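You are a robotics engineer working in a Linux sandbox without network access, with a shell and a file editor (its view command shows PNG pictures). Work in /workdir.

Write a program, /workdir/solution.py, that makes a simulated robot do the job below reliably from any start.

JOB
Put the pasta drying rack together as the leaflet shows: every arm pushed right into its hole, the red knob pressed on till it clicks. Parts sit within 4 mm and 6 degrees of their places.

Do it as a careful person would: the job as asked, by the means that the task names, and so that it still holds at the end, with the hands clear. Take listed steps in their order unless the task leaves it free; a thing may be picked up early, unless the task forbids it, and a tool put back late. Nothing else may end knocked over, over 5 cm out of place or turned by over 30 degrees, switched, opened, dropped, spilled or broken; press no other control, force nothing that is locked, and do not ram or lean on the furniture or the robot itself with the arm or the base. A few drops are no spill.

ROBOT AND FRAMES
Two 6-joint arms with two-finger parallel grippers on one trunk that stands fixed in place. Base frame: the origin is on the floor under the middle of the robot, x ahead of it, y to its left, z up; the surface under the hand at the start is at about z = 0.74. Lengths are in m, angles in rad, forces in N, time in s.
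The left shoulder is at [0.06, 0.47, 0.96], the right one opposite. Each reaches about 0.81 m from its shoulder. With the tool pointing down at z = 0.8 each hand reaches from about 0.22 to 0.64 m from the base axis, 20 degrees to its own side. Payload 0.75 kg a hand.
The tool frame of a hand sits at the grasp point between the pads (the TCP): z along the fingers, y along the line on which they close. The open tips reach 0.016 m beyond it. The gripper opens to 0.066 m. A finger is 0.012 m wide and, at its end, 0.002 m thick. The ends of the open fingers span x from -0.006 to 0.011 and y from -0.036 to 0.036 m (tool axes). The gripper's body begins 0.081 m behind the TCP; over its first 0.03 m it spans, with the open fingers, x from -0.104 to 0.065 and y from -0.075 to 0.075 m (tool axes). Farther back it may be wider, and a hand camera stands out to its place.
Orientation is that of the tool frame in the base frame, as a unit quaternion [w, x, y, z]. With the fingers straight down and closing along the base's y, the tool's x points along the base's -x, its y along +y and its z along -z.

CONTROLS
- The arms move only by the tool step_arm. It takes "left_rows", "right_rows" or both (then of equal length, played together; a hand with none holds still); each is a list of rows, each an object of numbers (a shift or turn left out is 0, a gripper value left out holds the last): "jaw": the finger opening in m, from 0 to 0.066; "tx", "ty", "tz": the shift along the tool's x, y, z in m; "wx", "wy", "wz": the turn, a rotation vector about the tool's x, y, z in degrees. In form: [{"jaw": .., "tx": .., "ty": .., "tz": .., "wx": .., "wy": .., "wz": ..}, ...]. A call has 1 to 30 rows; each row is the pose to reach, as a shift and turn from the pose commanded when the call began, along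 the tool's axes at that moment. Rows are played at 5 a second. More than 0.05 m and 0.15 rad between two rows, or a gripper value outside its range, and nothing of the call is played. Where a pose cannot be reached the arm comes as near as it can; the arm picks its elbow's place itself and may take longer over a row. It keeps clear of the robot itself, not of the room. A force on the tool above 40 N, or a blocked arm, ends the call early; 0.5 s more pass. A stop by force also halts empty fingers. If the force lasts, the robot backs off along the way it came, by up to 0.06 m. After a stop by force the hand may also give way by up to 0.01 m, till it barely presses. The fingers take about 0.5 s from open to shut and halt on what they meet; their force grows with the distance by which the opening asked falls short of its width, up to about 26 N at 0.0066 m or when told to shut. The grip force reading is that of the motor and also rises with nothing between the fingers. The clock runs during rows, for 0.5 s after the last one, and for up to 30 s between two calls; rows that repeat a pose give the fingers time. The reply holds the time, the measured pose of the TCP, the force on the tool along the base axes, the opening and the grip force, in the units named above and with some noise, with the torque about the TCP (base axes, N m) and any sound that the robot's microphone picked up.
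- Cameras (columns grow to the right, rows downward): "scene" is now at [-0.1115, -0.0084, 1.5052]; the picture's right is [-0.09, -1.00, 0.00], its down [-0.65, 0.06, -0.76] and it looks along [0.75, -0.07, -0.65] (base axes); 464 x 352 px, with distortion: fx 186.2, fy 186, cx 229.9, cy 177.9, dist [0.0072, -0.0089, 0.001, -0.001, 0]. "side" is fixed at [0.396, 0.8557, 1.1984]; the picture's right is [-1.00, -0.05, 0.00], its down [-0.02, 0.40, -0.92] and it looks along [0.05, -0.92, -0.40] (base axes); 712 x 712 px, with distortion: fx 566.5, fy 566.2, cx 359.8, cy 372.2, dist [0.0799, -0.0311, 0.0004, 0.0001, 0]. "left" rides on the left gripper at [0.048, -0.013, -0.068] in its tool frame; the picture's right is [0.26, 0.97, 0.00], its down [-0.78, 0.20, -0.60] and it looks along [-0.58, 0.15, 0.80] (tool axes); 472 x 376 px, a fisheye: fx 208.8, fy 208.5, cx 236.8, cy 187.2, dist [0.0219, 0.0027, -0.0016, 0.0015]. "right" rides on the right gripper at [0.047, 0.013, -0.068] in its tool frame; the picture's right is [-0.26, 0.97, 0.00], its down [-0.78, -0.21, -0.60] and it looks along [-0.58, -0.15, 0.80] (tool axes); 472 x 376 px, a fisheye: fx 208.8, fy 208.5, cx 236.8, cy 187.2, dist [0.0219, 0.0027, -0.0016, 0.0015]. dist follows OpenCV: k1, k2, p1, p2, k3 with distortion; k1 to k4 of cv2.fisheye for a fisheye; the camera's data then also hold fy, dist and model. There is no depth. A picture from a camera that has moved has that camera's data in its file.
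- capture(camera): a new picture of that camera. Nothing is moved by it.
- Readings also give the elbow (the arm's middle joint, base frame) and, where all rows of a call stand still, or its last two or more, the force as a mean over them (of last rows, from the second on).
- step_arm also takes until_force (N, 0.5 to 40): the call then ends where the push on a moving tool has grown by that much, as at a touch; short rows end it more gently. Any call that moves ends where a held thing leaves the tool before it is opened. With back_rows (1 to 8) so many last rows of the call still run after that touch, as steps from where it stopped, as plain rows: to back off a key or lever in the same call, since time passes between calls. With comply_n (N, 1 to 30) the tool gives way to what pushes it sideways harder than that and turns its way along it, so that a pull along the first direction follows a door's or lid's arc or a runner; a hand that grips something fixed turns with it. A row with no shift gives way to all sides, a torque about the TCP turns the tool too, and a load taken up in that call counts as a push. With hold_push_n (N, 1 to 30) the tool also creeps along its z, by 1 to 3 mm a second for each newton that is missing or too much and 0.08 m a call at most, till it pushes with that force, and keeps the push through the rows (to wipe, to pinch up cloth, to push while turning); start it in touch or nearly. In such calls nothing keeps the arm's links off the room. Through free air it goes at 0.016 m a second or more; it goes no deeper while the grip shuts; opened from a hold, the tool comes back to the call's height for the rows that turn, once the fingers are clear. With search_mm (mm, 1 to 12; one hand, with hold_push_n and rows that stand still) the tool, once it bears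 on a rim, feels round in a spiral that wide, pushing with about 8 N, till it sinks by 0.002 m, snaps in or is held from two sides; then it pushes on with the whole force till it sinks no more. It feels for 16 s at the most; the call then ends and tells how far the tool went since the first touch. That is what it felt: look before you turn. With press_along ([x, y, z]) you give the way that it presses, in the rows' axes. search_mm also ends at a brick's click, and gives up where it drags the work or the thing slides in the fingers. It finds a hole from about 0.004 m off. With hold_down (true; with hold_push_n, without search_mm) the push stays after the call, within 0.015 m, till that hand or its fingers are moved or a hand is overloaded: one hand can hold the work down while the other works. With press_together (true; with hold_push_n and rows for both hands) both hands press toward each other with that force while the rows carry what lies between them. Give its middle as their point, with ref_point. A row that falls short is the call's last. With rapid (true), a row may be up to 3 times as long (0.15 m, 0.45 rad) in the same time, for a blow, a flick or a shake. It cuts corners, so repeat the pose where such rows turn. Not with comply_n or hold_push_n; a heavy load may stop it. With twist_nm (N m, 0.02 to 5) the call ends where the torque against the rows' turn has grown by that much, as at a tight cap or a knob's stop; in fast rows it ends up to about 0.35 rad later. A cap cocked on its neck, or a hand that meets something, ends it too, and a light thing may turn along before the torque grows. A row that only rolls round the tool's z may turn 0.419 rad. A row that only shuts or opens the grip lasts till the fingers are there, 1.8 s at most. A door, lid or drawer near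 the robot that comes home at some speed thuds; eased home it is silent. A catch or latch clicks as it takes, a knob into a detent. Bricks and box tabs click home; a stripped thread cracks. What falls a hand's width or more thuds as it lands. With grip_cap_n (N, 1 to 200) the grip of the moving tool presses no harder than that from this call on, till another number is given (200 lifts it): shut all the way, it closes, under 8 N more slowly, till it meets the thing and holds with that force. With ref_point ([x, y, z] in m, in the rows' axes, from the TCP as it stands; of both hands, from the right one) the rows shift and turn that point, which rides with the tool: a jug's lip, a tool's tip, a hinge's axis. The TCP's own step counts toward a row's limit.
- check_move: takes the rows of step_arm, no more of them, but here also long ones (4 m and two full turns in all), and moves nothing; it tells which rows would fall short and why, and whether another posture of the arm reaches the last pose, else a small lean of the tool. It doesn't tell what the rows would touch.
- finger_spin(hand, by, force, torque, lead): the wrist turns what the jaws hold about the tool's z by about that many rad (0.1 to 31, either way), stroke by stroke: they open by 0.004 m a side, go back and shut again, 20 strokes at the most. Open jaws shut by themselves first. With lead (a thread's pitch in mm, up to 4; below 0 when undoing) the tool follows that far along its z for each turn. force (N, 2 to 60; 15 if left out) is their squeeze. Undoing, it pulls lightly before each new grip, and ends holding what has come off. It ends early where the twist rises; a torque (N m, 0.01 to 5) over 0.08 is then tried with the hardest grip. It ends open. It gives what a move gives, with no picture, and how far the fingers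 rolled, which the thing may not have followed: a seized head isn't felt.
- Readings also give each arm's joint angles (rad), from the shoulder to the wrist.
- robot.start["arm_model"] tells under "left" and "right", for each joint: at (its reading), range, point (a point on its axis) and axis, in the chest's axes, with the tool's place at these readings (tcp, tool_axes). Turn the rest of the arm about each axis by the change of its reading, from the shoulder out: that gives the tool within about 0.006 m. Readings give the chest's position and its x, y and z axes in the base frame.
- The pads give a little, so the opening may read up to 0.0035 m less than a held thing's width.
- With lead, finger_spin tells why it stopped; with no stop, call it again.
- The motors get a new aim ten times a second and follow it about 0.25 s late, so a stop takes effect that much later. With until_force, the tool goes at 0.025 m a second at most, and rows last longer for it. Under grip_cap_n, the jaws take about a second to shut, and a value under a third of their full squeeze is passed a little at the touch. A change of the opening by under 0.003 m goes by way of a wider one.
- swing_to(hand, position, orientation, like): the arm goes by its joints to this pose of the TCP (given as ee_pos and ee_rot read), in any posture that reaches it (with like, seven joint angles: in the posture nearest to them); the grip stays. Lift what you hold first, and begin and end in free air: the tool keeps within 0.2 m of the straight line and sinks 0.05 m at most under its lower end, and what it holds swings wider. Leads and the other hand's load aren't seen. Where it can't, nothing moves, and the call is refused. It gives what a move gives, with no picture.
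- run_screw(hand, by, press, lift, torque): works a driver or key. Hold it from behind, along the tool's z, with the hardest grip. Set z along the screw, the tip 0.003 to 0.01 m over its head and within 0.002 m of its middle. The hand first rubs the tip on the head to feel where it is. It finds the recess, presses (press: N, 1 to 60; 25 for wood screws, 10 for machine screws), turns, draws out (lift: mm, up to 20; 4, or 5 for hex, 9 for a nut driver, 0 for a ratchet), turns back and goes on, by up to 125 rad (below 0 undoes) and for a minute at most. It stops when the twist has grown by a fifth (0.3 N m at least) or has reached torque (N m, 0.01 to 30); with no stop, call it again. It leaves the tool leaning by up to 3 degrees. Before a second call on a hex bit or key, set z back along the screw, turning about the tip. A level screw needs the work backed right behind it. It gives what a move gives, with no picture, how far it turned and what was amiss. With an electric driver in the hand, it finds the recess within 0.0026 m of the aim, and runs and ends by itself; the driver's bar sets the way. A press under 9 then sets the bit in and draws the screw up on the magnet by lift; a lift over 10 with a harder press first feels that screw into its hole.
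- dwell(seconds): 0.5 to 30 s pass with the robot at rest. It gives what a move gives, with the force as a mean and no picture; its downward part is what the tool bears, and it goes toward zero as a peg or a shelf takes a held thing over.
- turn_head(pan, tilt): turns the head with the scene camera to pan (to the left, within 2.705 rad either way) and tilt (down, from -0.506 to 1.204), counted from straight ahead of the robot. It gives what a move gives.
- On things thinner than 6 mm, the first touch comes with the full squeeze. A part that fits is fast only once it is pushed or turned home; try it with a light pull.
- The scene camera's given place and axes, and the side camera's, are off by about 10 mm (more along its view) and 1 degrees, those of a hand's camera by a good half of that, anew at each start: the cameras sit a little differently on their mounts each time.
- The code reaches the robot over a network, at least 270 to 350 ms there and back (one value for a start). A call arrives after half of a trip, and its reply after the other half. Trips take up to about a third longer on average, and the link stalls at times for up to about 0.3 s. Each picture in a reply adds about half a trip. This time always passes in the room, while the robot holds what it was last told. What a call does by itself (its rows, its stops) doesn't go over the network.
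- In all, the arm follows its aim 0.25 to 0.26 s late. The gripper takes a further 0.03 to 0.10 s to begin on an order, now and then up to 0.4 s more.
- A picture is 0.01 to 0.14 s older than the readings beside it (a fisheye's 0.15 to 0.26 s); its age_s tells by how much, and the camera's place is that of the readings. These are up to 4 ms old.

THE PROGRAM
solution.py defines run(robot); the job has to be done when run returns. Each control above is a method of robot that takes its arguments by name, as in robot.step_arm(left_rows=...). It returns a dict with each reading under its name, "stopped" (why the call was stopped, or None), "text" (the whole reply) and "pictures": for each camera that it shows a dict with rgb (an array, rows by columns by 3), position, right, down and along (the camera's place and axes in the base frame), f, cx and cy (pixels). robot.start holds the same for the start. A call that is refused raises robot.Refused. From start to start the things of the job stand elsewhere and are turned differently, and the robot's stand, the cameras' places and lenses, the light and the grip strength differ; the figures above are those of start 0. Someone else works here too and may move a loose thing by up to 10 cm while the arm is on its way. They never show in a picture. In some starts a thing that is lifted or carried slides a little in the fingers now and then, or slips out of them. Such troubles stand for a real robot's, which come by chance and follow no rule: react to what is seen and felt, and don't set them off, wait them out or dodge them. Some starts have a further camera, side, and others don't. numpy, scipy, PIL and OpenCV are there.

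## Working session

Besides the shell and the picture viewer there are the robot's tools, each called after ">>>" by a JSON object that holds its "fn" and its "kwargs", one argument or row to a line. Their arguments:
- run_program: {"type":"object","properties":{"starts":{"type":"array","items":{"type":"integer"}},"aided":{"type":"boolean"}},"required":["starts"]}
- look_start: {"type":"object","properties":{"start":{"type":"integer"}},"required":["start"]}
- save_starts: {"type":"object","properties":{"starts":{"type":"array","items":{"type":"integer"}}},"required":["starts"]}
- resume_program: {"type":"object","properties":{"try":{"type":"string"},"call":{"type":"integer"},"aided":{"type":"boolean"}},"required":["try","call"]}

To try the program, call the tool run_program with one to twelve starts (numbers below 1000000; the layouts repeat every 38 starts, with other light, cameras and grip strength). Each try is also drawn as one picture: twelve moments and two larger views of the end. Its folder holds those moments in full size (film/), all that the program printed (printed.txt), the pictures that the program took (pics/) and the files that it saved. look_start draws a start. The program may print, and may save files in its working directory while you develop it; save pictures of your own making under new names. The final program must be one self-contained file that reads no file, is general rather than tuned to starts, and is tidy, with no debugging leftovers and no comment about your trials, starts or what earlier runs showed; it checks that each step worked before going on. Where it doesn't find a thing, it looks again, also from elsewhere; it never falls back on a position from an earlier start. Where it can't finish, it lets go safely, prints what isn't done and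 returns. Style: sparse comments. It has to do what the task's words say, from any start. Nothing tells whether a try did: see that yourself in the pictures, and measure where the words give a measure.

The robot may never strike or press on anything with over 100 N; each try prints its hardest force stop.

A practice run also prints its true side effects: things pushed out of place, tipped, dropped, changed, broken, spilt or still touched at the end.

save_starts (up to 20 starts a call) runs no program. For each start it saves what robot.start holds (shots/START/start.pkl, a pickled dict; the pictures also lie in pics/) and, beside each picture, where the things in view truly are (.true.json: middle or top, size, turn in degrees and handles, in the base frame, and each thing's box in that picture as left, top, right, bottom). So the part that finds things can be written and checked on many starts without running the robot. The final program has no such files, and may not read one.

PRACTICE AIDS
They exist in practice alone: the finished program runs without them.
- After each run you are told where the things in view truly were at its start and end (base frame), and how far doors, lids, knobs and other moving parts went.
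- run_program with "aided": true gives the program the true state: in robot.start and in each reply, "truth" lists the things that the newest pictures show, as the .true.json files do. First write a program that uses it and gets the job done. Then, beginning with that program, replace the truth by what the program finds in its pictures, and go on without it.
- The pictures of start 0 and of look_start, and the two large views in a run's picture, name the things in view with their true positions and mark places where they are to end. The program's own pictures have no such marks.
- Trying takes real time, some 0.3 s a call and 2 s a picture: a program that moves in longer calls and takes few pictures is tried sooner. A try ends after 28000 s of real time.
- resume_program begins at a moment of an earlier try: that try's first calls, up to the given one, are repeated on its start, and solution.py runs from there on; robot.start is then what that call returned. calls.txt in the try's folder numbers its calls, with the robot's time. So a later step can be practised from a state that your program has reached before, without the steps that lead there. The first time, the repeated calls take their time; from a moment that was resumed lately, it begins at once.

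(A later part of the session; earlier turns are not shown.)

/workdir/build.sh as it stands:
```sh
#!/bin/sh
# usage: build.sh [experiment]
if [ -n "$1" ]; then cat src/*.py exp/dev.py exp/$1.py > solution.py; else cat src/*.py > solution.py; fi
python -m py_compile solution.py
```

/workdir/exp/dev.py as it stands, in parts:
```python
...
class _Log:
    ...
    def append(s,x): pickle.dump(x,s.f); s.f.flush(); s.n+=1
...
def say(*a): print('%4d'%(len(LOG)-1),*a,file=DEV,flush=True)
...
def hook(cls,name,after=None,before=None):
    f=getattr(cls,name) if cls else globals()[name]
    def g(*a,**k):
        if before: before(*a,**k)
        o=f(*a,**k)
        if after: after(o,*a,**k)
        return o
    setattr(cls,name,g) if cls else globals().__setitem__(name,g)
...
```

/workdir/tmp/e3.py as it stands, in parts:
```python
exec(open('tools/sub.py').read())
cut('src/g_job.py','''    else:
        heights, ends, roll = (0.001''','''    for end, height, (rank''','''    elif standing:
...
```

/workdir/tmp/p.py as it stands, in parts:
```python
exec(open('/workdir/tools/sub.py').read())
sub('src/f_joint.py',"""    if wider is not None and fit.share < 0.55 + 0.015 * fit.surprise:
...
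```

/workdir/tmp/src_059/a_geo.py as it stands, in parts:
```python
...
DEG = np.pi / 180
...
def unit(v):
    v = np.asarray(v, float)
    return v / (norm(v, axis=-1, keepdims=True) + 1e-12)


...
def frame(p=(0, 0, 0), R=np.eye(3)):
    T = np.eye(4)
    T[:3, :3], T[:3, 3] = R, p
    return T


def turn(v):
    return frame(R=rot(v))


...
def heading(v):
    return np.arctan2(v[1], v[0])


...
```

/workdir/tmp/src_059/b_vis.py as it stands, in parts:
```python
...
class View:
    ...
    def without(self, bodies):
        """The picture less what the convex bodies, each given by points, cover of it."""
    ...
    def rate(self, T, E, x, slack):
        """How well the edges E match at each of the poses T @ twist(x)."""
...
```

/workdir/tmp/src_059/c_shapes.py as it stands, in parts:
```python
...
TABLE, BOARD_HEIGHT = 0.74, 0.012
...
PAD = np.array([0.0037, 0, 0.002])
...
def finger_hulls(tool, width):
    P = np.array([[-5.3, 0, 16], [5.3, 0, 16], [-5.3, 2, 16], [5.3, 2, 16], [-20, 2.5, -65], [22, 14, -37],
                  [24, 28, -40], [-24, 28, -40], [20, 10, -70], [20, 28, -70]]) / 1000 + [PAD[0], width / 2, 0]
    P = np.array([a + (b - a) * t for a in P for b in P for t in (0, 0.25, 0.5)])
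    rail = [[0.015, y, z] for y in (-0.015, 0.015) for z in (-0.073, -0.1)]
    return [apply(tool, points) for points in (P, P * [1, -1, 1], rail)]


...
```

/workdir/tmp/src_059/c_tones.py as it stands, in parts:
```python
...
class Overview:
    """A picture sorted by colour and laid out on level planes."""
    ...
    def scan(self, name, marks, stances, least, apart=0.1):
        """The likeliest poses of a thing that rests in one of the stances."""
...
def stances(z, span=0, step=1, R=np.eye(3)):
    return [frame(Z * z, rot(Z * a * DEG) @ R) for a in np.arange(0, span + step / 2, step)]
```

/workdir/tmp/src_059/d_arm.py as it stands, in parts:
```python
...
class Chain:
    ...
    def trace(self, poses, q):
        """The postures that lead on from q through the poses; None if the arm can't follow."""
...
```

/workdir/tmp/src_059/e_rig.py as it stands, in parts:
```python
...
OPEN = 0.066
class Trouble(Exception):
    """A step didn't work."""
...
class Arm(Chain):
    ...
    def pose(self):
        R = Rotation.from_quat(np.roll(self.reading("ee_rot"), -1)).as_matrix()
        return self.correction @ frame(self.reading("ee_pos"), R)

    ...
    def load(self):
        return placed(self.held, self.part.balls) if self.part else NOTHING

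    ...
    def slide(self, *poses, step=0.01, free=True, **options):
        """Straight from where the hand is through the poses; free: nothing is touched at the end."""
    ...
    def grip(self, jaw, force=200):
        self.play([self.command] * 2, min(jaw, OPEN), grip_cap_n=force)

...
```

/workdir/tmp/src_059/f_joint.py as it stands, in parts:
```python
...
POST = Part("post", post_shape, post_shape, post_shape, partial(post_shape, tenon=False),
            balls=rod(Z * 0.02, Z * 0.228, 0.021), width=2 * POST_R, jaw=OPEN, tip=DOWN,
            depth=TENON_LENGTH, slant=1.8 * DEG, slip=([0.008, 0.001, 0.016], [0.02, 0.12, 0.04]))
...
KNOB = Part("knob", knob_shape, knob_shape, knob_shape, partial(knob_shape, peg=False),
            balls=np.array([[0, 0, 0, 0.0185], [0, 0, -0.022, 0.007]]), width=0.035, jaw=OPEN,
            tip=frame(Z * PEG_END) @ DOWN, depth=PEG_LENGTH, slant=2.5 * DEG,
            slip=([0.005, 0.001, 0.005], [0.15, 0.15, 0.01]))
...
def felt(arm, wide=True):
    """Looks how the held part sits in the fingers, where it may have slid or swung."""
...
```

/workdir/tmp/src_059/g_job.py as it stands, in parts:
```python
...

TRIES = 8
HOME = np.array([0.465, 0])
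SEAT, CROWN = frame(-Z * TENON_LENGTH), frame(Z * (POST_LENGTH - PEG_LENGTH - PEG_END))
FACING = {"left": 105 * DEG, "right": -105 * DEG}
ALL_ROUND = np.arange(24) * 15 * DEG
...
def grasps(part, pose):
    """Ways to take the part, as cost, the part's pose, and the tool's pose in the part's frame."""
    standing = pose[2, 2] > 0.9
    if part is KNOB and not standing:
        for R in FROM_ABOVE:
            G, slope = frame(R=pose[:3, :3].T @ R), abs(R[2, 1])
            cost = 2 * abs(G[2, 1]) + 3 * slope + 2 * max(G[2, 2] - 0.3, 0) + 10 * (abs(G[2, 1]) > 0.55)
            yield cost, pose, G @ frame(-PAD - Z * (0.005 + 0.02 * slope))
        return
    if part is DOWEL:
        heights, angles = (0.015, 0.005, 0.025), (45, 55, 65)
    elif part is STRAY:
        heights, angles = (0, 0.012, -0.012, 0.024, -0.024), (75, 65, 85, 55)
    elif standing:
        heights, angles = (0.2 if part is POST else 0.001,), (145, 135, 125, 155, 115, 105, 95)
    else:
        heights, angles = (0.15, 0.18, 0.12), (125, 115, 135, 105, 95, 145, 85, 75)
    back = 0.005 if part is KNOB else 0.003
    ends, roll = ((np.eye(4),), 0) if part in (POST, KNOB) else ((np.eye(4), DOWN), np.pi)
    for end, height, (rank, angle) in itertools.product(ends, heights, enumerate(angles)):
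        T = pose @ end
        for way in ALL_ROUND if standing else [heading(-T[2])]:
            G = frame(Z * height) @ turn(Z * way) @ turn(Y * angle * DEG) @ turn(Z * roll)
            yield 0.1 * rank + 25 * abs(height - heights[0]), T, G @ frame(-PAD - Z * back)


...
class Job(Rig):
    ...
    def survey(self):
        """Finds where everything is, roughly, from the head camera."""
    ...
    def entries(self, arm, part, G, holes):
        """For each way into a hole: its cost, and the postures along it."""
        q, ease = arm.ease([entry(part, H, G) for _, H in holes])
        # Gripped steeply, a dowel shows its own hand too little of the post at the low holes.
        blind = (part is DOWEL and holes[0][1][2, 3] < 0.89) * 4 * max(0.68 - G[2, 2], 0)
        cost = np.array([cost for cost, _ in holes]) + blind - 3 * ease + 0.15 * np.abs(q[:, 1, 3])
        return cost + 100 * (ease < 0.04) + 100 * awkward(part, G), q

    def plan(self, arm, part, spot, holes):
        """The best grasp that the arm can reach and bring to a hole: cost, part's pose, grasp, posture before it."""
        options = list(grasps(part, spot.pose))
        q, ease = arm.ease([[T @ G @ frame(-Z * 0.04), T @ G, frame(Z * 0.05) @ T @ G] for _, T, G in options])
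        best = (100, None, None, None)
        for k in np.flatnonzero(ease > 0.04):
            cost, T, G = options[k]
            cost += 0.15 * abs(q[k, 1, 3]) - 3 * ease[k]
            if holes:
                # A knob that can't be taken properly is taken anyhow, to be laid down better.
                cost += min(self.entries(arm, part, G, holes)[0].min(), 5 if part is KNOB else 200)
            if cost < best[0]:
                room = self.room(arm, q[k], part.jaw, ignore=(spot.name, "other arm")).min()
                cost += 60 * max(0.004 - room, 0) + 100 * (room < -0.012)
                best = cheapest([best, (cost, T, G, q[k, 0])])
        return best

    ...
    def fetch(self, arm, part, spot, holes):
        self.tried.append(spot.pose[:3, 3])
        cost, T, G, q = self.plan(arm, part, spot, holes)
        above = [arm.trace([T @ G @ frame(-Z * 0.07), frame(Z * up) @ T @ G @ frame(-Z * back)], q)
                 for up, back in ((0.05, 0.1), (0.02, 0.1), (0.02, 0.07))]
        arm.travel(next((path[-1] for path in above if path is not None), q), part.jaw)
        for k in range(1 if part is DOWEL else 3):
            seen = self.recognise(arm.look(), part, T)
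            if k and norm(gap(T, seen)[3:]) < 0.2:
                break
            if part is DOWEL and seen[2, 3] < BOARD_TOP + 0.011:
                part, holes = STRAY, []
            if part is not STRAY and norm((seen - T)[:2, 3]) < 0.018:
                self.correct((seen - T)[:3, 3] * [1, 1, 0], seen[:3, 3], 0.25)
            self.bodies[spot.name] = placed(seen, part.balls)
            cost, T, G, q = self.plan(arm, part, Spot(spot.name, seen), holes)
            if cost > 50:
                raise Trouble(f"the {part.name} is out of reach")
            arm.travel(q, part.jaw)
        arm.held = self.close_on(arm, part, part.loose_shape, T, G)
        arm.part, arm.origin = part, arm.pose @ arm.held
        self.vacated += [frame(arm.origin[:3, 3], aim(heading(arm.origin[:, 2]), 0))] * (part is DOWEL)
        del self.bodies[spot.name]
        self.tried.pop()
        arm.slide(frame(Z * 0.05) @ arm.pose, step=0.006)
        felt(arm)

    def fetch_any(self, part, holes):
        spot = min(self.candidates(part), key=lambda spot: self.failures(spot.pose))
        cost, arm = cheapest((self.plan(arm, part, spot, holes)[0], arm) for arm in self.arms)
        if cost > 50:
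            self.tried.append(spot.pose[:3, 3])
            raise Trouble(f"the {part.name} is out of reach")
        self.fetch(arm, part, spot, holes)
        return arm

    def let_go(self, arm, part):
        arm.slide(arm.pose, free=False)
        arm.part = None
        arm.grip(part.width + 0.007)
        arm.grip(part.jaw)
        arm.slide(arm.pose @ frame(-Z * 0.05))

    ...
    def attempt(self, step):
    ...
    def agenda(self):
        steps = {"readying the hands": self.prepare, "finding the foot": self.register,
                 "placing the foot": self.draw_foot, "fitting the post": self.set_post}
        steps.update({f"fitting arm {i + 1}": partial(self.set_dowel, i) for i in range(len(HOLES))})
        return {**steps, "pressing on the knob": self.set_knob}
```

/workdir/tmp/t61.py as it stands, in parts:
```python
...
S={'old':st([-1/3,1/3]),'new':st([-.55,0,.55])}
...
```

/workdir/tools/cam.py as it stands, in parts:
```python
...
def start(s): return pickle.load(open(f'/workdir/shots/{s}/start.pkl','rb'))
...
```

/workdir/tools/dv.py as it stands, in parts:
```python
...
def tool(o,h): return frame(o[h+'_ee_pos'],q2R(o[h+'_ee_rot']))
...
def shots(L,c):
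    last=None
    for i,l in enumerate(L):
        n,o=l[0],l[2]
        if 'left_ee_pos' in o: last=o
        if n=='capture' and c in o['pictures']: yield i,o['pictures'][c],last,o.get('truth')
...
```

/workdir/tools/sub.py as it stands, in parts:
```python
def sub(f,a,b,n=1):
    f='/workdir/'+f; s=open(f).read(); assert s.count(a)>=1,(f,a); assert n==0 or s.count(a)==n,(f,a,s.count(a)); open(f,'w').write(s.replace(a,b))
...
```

View /workdir/tmp/a.png

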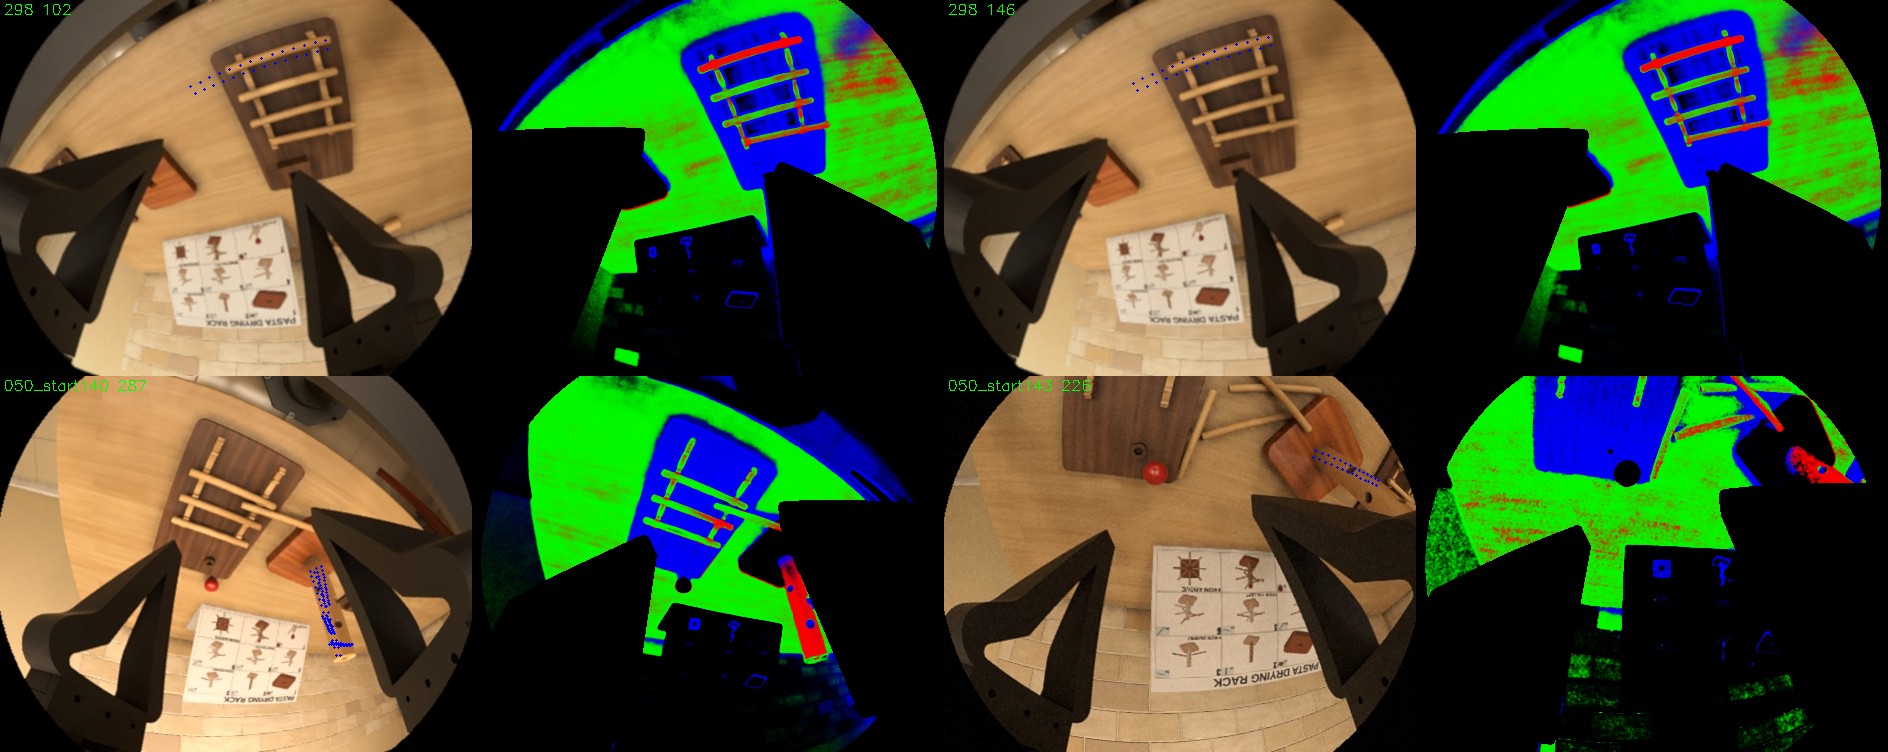

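```bash
cd /workdir && grep -n "bar_stencil\|POST_STENCIL" src/*.py exp/dev.py | cut -c1-140; cat > tmp/t63.py <<'E'
exec(open('/workdir/tmp/t61.py').read().split("def test")[0])
L=load('059_start298')
for i,pic,last,truth in shots(L,'left'):
    if i in (102,116,146):
        o=Overview(View(pic).without(finger_hulls(tool(last,'left'),0.066)))
        print(i,{k:[round(float(o.rate('wood',s,T)),2) for T in o.scan('wood',s,lying,0.15,0.25)] for k,s in S.items()})
# standing posts from the head
res={k:[] for k in S}
for d in sorted(glob.glob('/workdir/runs/05[5789]_start*')):
    L=load(os.path.basename(d)); i,pic,last,truth=next(x for x in shots(L,'scene') if x[0]>5)
    p=[t for t in truth if t['name']=='rack post']; o=Overview(View(pic))
    for k,s in S.items():
        c=[(T,o.rate('wood',s,T)) for T in o.scan('wood',s,stances(TABLE+.003),0.2,0.25)]
        good=[r for T,r in c if norm(T[:2,3]-p[0]['centre'][:2])<.04]; bad=[r for T,r in c if norm(T[:2,3]-p[0]['centre'][:2])>=.04]
        res[k].append((max(good+[0]),max(bad+[0]),norm(c[0][0][:2,3]-p[0]['centre'][:2])))
for k,r in res.items():
    r=np.array(r); print(k,np.sort(r[:,0])[:5],np.sort(r[:,1])[-5:],np.sort(r[:,2])[-5:])
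E
python3 tmp/t63.py
```

```text
src/c_tones.py:21:def bar_stencil(r, z0, z1):
src/c_tones.py:30:POST_STENCIL = bar_stencil(POST_R, TENON_LENGTH, POST_LENGTH)
src/c_tones.py:118:            return (self.scan("wood", POST_STENCIL, stances(TABLE + 0.003), 0.45, 0.25)
src/c_tones.py:119:                    + self.scan("wood", POST_STENCIL, lying, 0.3, 0.25))
102 {'old': [0.33, 0.26, 0.24, 0.2], 'new': [0.28, 0.17, 0.17, 0.18]}
116 {'old': [0.33, 0.27, 0.26, 0.17], 'new': [0.28, 0.2, 0.17, 0.17]}
146 {'old': [0.33, 0.29, 0.24, 0.18], 'new': [0.28, 0.19, 0.17, 0.18]}
old [0. 0. 0. 0. 0.] [0.8272 0.8312 0.8634 0.8683 0.8781] [0.0452 0.047  0.0488 0.0493 0.0571]
new [0. 0. 0. 0. 0.] [0.7601 0.7651 0.8432 0.8552 0.8627] [0.0459 0.047  0.0488 0.0502 0.0532]
```

```bash
cd /workdir && cat tools/sub.py | head -20; python3 - <<'E'
exec(open('/workdir/tools/sub.py').read())
import re
def rep(f,a,b):
    s=open(f).read(); assert s.count(a)==1,(a,s.count(a)); open(f,'w').write(s.replace(a,b))
rep('src/c_tones.py','lying, 0.3, 0.25))','lying, 0.36, 0.25))')
f='src/g_job.py'
rep(f,'''        heights, angles = (0.15, 0.18, 0.12), (125, 115, 135, 105, 95, 145, 85, 75)
''','''        heights, angles = (0.15, 0.18, 0.12, 0.225, 0.04), (125, 115, 135, 105, 95, 145, 85, 75, 60, 45)
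''')
rep(f,'''        T = pose @ end
        for way in ALL_ROUND if standing else [heading(-T[2])]:
            G = frame(Z * height) @ turn(Z * way) @ turn(Y * angle * DEG) @ turn(Z * roll)
            yield 0.1 * rank + 25 * abs(height - heights[0]), T, G @ frame(-PAD - Z * back)
''','''        T, off = pose @ end, abs(height - heights[0])
        for way in ALL_ROUND if standing else heading(-T[2]) + np.array([0, -15, 15] if part is POST else [0]) * DEG:
            G = frame(Z * height) @ turn(Z * way) @ turn(Y * angle * DEG) @ turn(Z * roll)
            yield 0.1 * rank + 25 * off + MAKESHIFT * (off > 0.05), T, G @ frame(-PAD - Z * back)
''')
rep(f,'''TRIES = 8
''','''TRIES = 8
MAKESHIFT = 15  # the cost of a grasp that serves only to lay a part down better
''')
rep(f,'''        best = (100, None, None, None)
''','''        best, fallen = (100, None, None, None), part is POST and spot.pose[2, 2] < 0.9
''')
rep(f,'''                # A knob that can't be taken properly is taken anyhow, to be laid down better.
                cost += min(self.entries(arm, part, G, holes)[0].min(), 5 if part is KNOB else 200)
''','''                limit = 5 if part is KNOB else MAKESHIFT if fallen else 200
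                cost += min(self.entries(arm, part, G, holes)[0].min(), limit)
''')
rep(f,'''        self.tried.pop()
        arm.slide(frame(Z * 0.05) @ arm.pose, step=0.006)
        felt(arm)
''','''        self.tried.pop()
        if part is POST and T[2, 2] < 0.9 and cost > MAKESHIFT - 3:
            self.drag(arm)
            raise Trouble("the post lies too far off")
        arm.slide(frame(Z * 0.05) @ arm.pose, step=0.006)
        felt(arm)

    def drag(self, arm):
        """Draws the fallen post over the table toward the shoulder, as far as the way is clear."""
        way = unit((arm.shoulder - arm.pose[:3, 3]) * [1, 1, 0])
        poses = [frame(way * d + Z * 0.001) @ arm.pose for d in np.arange(0, 0.125, 0.01)]
        q = arm.trace(poses, arm.q)
        if q is not None:
            room = self.room(arm, q, arm.width, arm.load)
            arm.slide(poses[np.cumprod(room[1:] > room[0] - 0.003).sum()], step=0.005, free=False)
        self.let_go(arm, POST)
''')
E
sed -n 175,250p src/e_rig.py; cat exp/dev.py | sed -n 1,200p | grep -n "def \|hook(" | head -60
```

```text
def sub(f,a,b,n=1):
    f='/workdir/'+f; s=open(f).read(); assert s.count(a)>=1,(f,a); assert n==0 or s.count(a)==n,(f,a,s.count(a)); open(f,'w').write(s.replace(a,b))
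def cut(f,a,b,new):
    f='/workdir/'+f; s=open(f).read(); i=s.index(a); j=len(s) if b is None else s.index(b,i+1); open(f,'w').write(s[:i]+new+s[j:])
        reply = None
        if self.part is not POST or min(self.q[2], q[2]) > 1.25:
            with suppress(Trouble):
                reply = self.swing(q)
        if reply is None:
            self.glide(q)
        if reply and reply["stopped"] or np.abs(self.q - q).max() > 0.25:
            self.resync()
            raise Trouble(f"the {self.side} arm was stopped on its way")

    def travel(self, goal, jaw=None):
        width = max(self.width, jaw or 0)
        route = find_path(self, self.q, goal, lambda q: self.rig.room(self, q, width, self.load))
        if route is None or self.elbow_room(goal, width) < -0.003:
            raise Trouble(f"no clear way for the {self.side} arm")
        for a, b in zip(route, route[1:]):
            for q in self.stages(a, b):
                self.sweep(q)
        self.learn(goal)
        if jaw is not None and abs(jaw - self.width) > 0.002:
            self.grip(jaw)

    def grip(self, jaw, force=200):
        self.play([self.command] * 2, min(jaw, OPEN), grip_cap_n=force)

    def clasp(self, width, gently):
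        """Shuts with full force; gently at first, where a jolt could topple something."""
        self.grip(width + 0.007)
        if gently:
            self.grip(0, 4)
        before = self.reading("grasp_force")
        self.grip(0)
        if gently and self.reading("grasp_force") < before + 3:
            self.grip(width + 0.004)
            self.grip(0)

    def look(self):
        view = View(self.rig.picture(self.side))
        view.pose = self.correction @ view.pose @ self.camera_fix
        view.tool = view.pose @ inv(self.mount)
        return view.without(finger_hulls(view.tool, self.width))

    def calibrate(self):
        """Finds how the camera truly sits on the hand from the outline of the open fingers."""
        view = View(self.rig.picture(self.side))
        fit = view.search(fingers_shape(self.width), self.pose, spread(0.006, 0.008, view.eye(self.pose)), 4000)
        if fit.share < 0.65:
            return False
        self.mount = inv(fit.pose) @ view.pose
        self.camera_fix = inv(view.pose) @ self.pose @ self.mount
        return True


class Rig:
    def __init__(self, robot):
        self.robot, self.state = robot, robot.start
        self.left, self.right = Arm(self, "left"), Arm(self, "right")
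        self.arms = self.left, self.right
        self.bodies, self.slabs, self.snaps = {}, [], 0

    def call(self, name, **arguments):
        try:
            reply = getattr(self.robot, name)(**arguments)
        except self.robot.Refused as refusal:
            raise Trouble(f"{name} was refused: {refusal}")
        self.snaps += any(word in str(reply.get("heard")) for word in ("snap", "click"))
        if "left_ee_pos" in reply:
            self.state = reply
        return reply

    def picture(self, camera):
        return self.call("capture", camera=camera)["pictures"][camera]

    def other(self, arm):
        return self.left if arm is self.right else self.right

5:    def append(s,x): pickle.dump(x,s.f); s.f.flush(); s.n+=1
6:    def __len__(s): return s.n
8:def say(*a): print('%4d'%(len(LOG)-1),*a,file=DEV,flush=True)
10:    def __init__(s,r):
12:    def watch(s):
18:    def __getattr__(s,n):
20:        def g(**k):
30:    def thing(s,n): return [t for t in s.truth if t['name']==n]
31:def mm(x): return (np.asarray(x)*np.repeat([1000,1/DEG],3)[:len(x)]).round(1)
32:def tr(n):
34:def true_depths():
43:def hook(cls,name,after=None,before=None):
45:    def g(*a,**k):
52:def _init(s,*a,**k): _vi(s,*a,**k); s.call=len(LOG)-1
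54:def keep(view,shape,fit,tag): NOTES.append(dict(call=view.call,tag=tag,share=fit.share,T=fit.pose,cam=view.pose,uv=np.float32(view.project(apply(fit.pose,shape(view.eye(fit.pose))[:,:3])))))
56:def locate(view,shape,T,cov,what,wide=False,others=()):
67:hook(Joint,'compare',lambda o,s,v,a,b:say('     cmp %.2f %.2f'%(a.share,b.share),mm(gap(np.eye(4),o[0])),'sd',mm(np.sqrt(np.diag(o[1])))[:5],'read',mm(gap(np.eye(4),s.offset()))[:5]))
68:hook(Joint,'progress',lambda o,s:say('   progress',mm(np.array([o[0][2],o[1]])),mm(o[0][:2]),'%.0fN'%s.arm.reading('grasp_force'),true_depths() if s.part is DOWEL else tr({POST:'rack post',KNOB:'top knob'}[s.part]),[t[2] for t in tr('rack post')]))
69:hook(Joint,'creep',lambda o,s,*a:say('      creep',mm(s.offset()[:3,3])))
70:hook(Job,'survey',lambda o,s:say('SURVEY t=%d real=%d'%(s.state['t'],time.time()-T0),'foot',s.foot[:2,3],tr('rack foot'),{p.name:len(v) for p,v in s.spots.items()},true_depths()))
71:hook(Job,'close_on',lambda o,s,arm,part,*a:say('  gripped',arm.side,part.name,arm.width,mm(gap(a[-1],inv(o)))))
72:hook(Job,'turn_rack',lambda o,s,a:say('  turned',s.rack[:2,3],'%.0f'%(heading(s.rack[:,0])/DEG),tr('rack post'),tr('rack foot')),lambda s,a:say('TURN %.0f'%(a/DEG),'%.0f'%(heading(s.rack[:,0])/DEG),tr('rack post')))
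73:hook(Job,'register',lambda o,s:say('  errors',[(a.error/DEG).round(1) for a in s.arms],s.skew))
74:hook(Job,'work_place',lambda o,s:say('  place',o[:2],s.foot[:2,3]))
75:hook(Job,'see_foot',lambda o,s,*a:say('    foot',o[0][:2,3],'%.0f'%(heading(o[0][:,0])/DEG),tr('rack foot')))
77:def least_squares(*a,**k):
79:def _g(o,s,arm,i): say('  gauge',i,'%.1f'%(1000*o[0]),true_depths())
80:hook(Job,'gauge',_g)
81:hook(Job,'seek',lambda o,s,n:(n!='foot' or s.pan) and say('  seek',n,len(o)))
82:hook(Job,'recognise',lambda o,s,v,p,T:p is KNOB and say('  knob seen',o[:3,3],'tilt %.0f head %.0f'%(np.arccos(o[2,2])/DEG,heading(o[:,2])/DEG),tr('top knob')))
83:hook(Joint,'press',lambda o,s:say('  pressed',o,tr('top knob')))
84:def loose(): return [(t['name'][-4:],t['centre'],t['yaw']) for t in ROB[0].truth if t['name'] in('drying arm','rack post') and t['centre'][2]<.8 and not .7685<t['centre'][2]<.7715]
85:hook(Job,'put_back',lambda o,s,a:say('PUT BACK'))
86:hook(Job,'survey',lambda o,s:(s.spots[STRAY] or loose()) and say('  STRAYS',[(x.pose[:2,3].round(3).tolist(),round(heading(x.pose[:,2])/DEG)) for x in s.spots[STRAY]],loose()))
87:hook(Job,'recover',None,lambda s,t:(say('TROUBLE',repr(sys.exc_info()[1]),[(f.name,f.lineno) for f in traceback.extract_tb(sys.exc_info()[2])][1:])))
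88:def _a(s,step):
93:hook(Job,'attempt',None,_a)
95:def run(robot):
```

```bash
cd /workdir && cat exp/short.py; cat > exp/post.py <<'E'
def main(r):
    j=Job(r); A=list(j.agenda().values())
    try:
        for s in A[:4]: j.attempt(s)
    except Trouble as t: print('GAVE UP',t)
    j.attempt(j.stand_clear); j.survey()
E
./build.sh post && echo built
```

```text
def main(r):
    j=Job(r)
    for s in list(j.agenda().values())[:6]: j.attempt(s)
built
```

>>> {"fn": "resume_program", "kwargs": {
  "try": "059_start298",
  "call": 72,
  "aided": true
}}

```text
start 298: the program ran to its end; ended at 228 s after 84 calls; force stops 0; side effects: none; picture: runs/062_start298/film.png
truly, at the start (base frame, m): rack foot middle [0.411, -0.027, 0.753], turned 94.0 degrees; rack post middle [0.446, 0.202, 0.862], turned 54.0 degrees; drying arm middle [0.299, 0.33, 0.77], turned -90.0 degrees; drying arm middle [0.301, -0.27, 0.77], turned -90.0 degrees; drying arm middle [0.347, 0.33, 0.77], turned -90.0 degrees; drying arm middle [0.349, -0.27, 0.77], turned -90.0 degrees; drying arm middle [0.395, 0.33, 0.77], turned -90.0 degrees; drying arm middle [0.397, -0.27, 0.77], turned -90.0 degrees; drying arm middle [0.443, 0.33, 0.77], turned -90.0 degrees; drying arm middle [0.445, -0.27, 0.77], turned -90.0 degrees; top knob middle [0.554, -0.338, 0.773], turned 177.0 degrees; drying board middle [0.425, 0.33, 0.756], turned -90.0 degrees; drying board middle [0.425, -0.27, 0.754], turned -90.0 degrees
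truly, at the end (base frame, m): rack foot middle [0.45, -0.003, 0.753], turned 95.0 degrees; rack post middle [0.45, -0.004, 0.867], turned 95.0 degrees; drying arm middle [0.299, 0.33, 0.77], turned -90.0 degrees; drying arm middle [0.301, -0.27, 0.77], turned -90.0 degrees; drying arm middle [0.347, 0.33, 0.77], turned -90.0 degrees; drying arm middle [0.349, -0.27, 0.77], turned -90.0 degrees; drying arm middle [0.395, 0.33, 0.77], turned -90.0 degrees; drying arm middle [0.397, -0.27, 0.77], turned -90.0 degrees; drying arm middle [0.443, 0.33, 0.77], turned -90.0 degrees; drying arm middle [0.445, -0.27, 0.77], turned -90.0 degrees; top knob middle [0.554, -0.338, 0.773], turned 177.0 degrees; drying board middle [0.425, 0.33, 0.756], turned -90.0 degrees; drying board middle [0.425, -0.27, 0.754], turned -90.0 degrees
```

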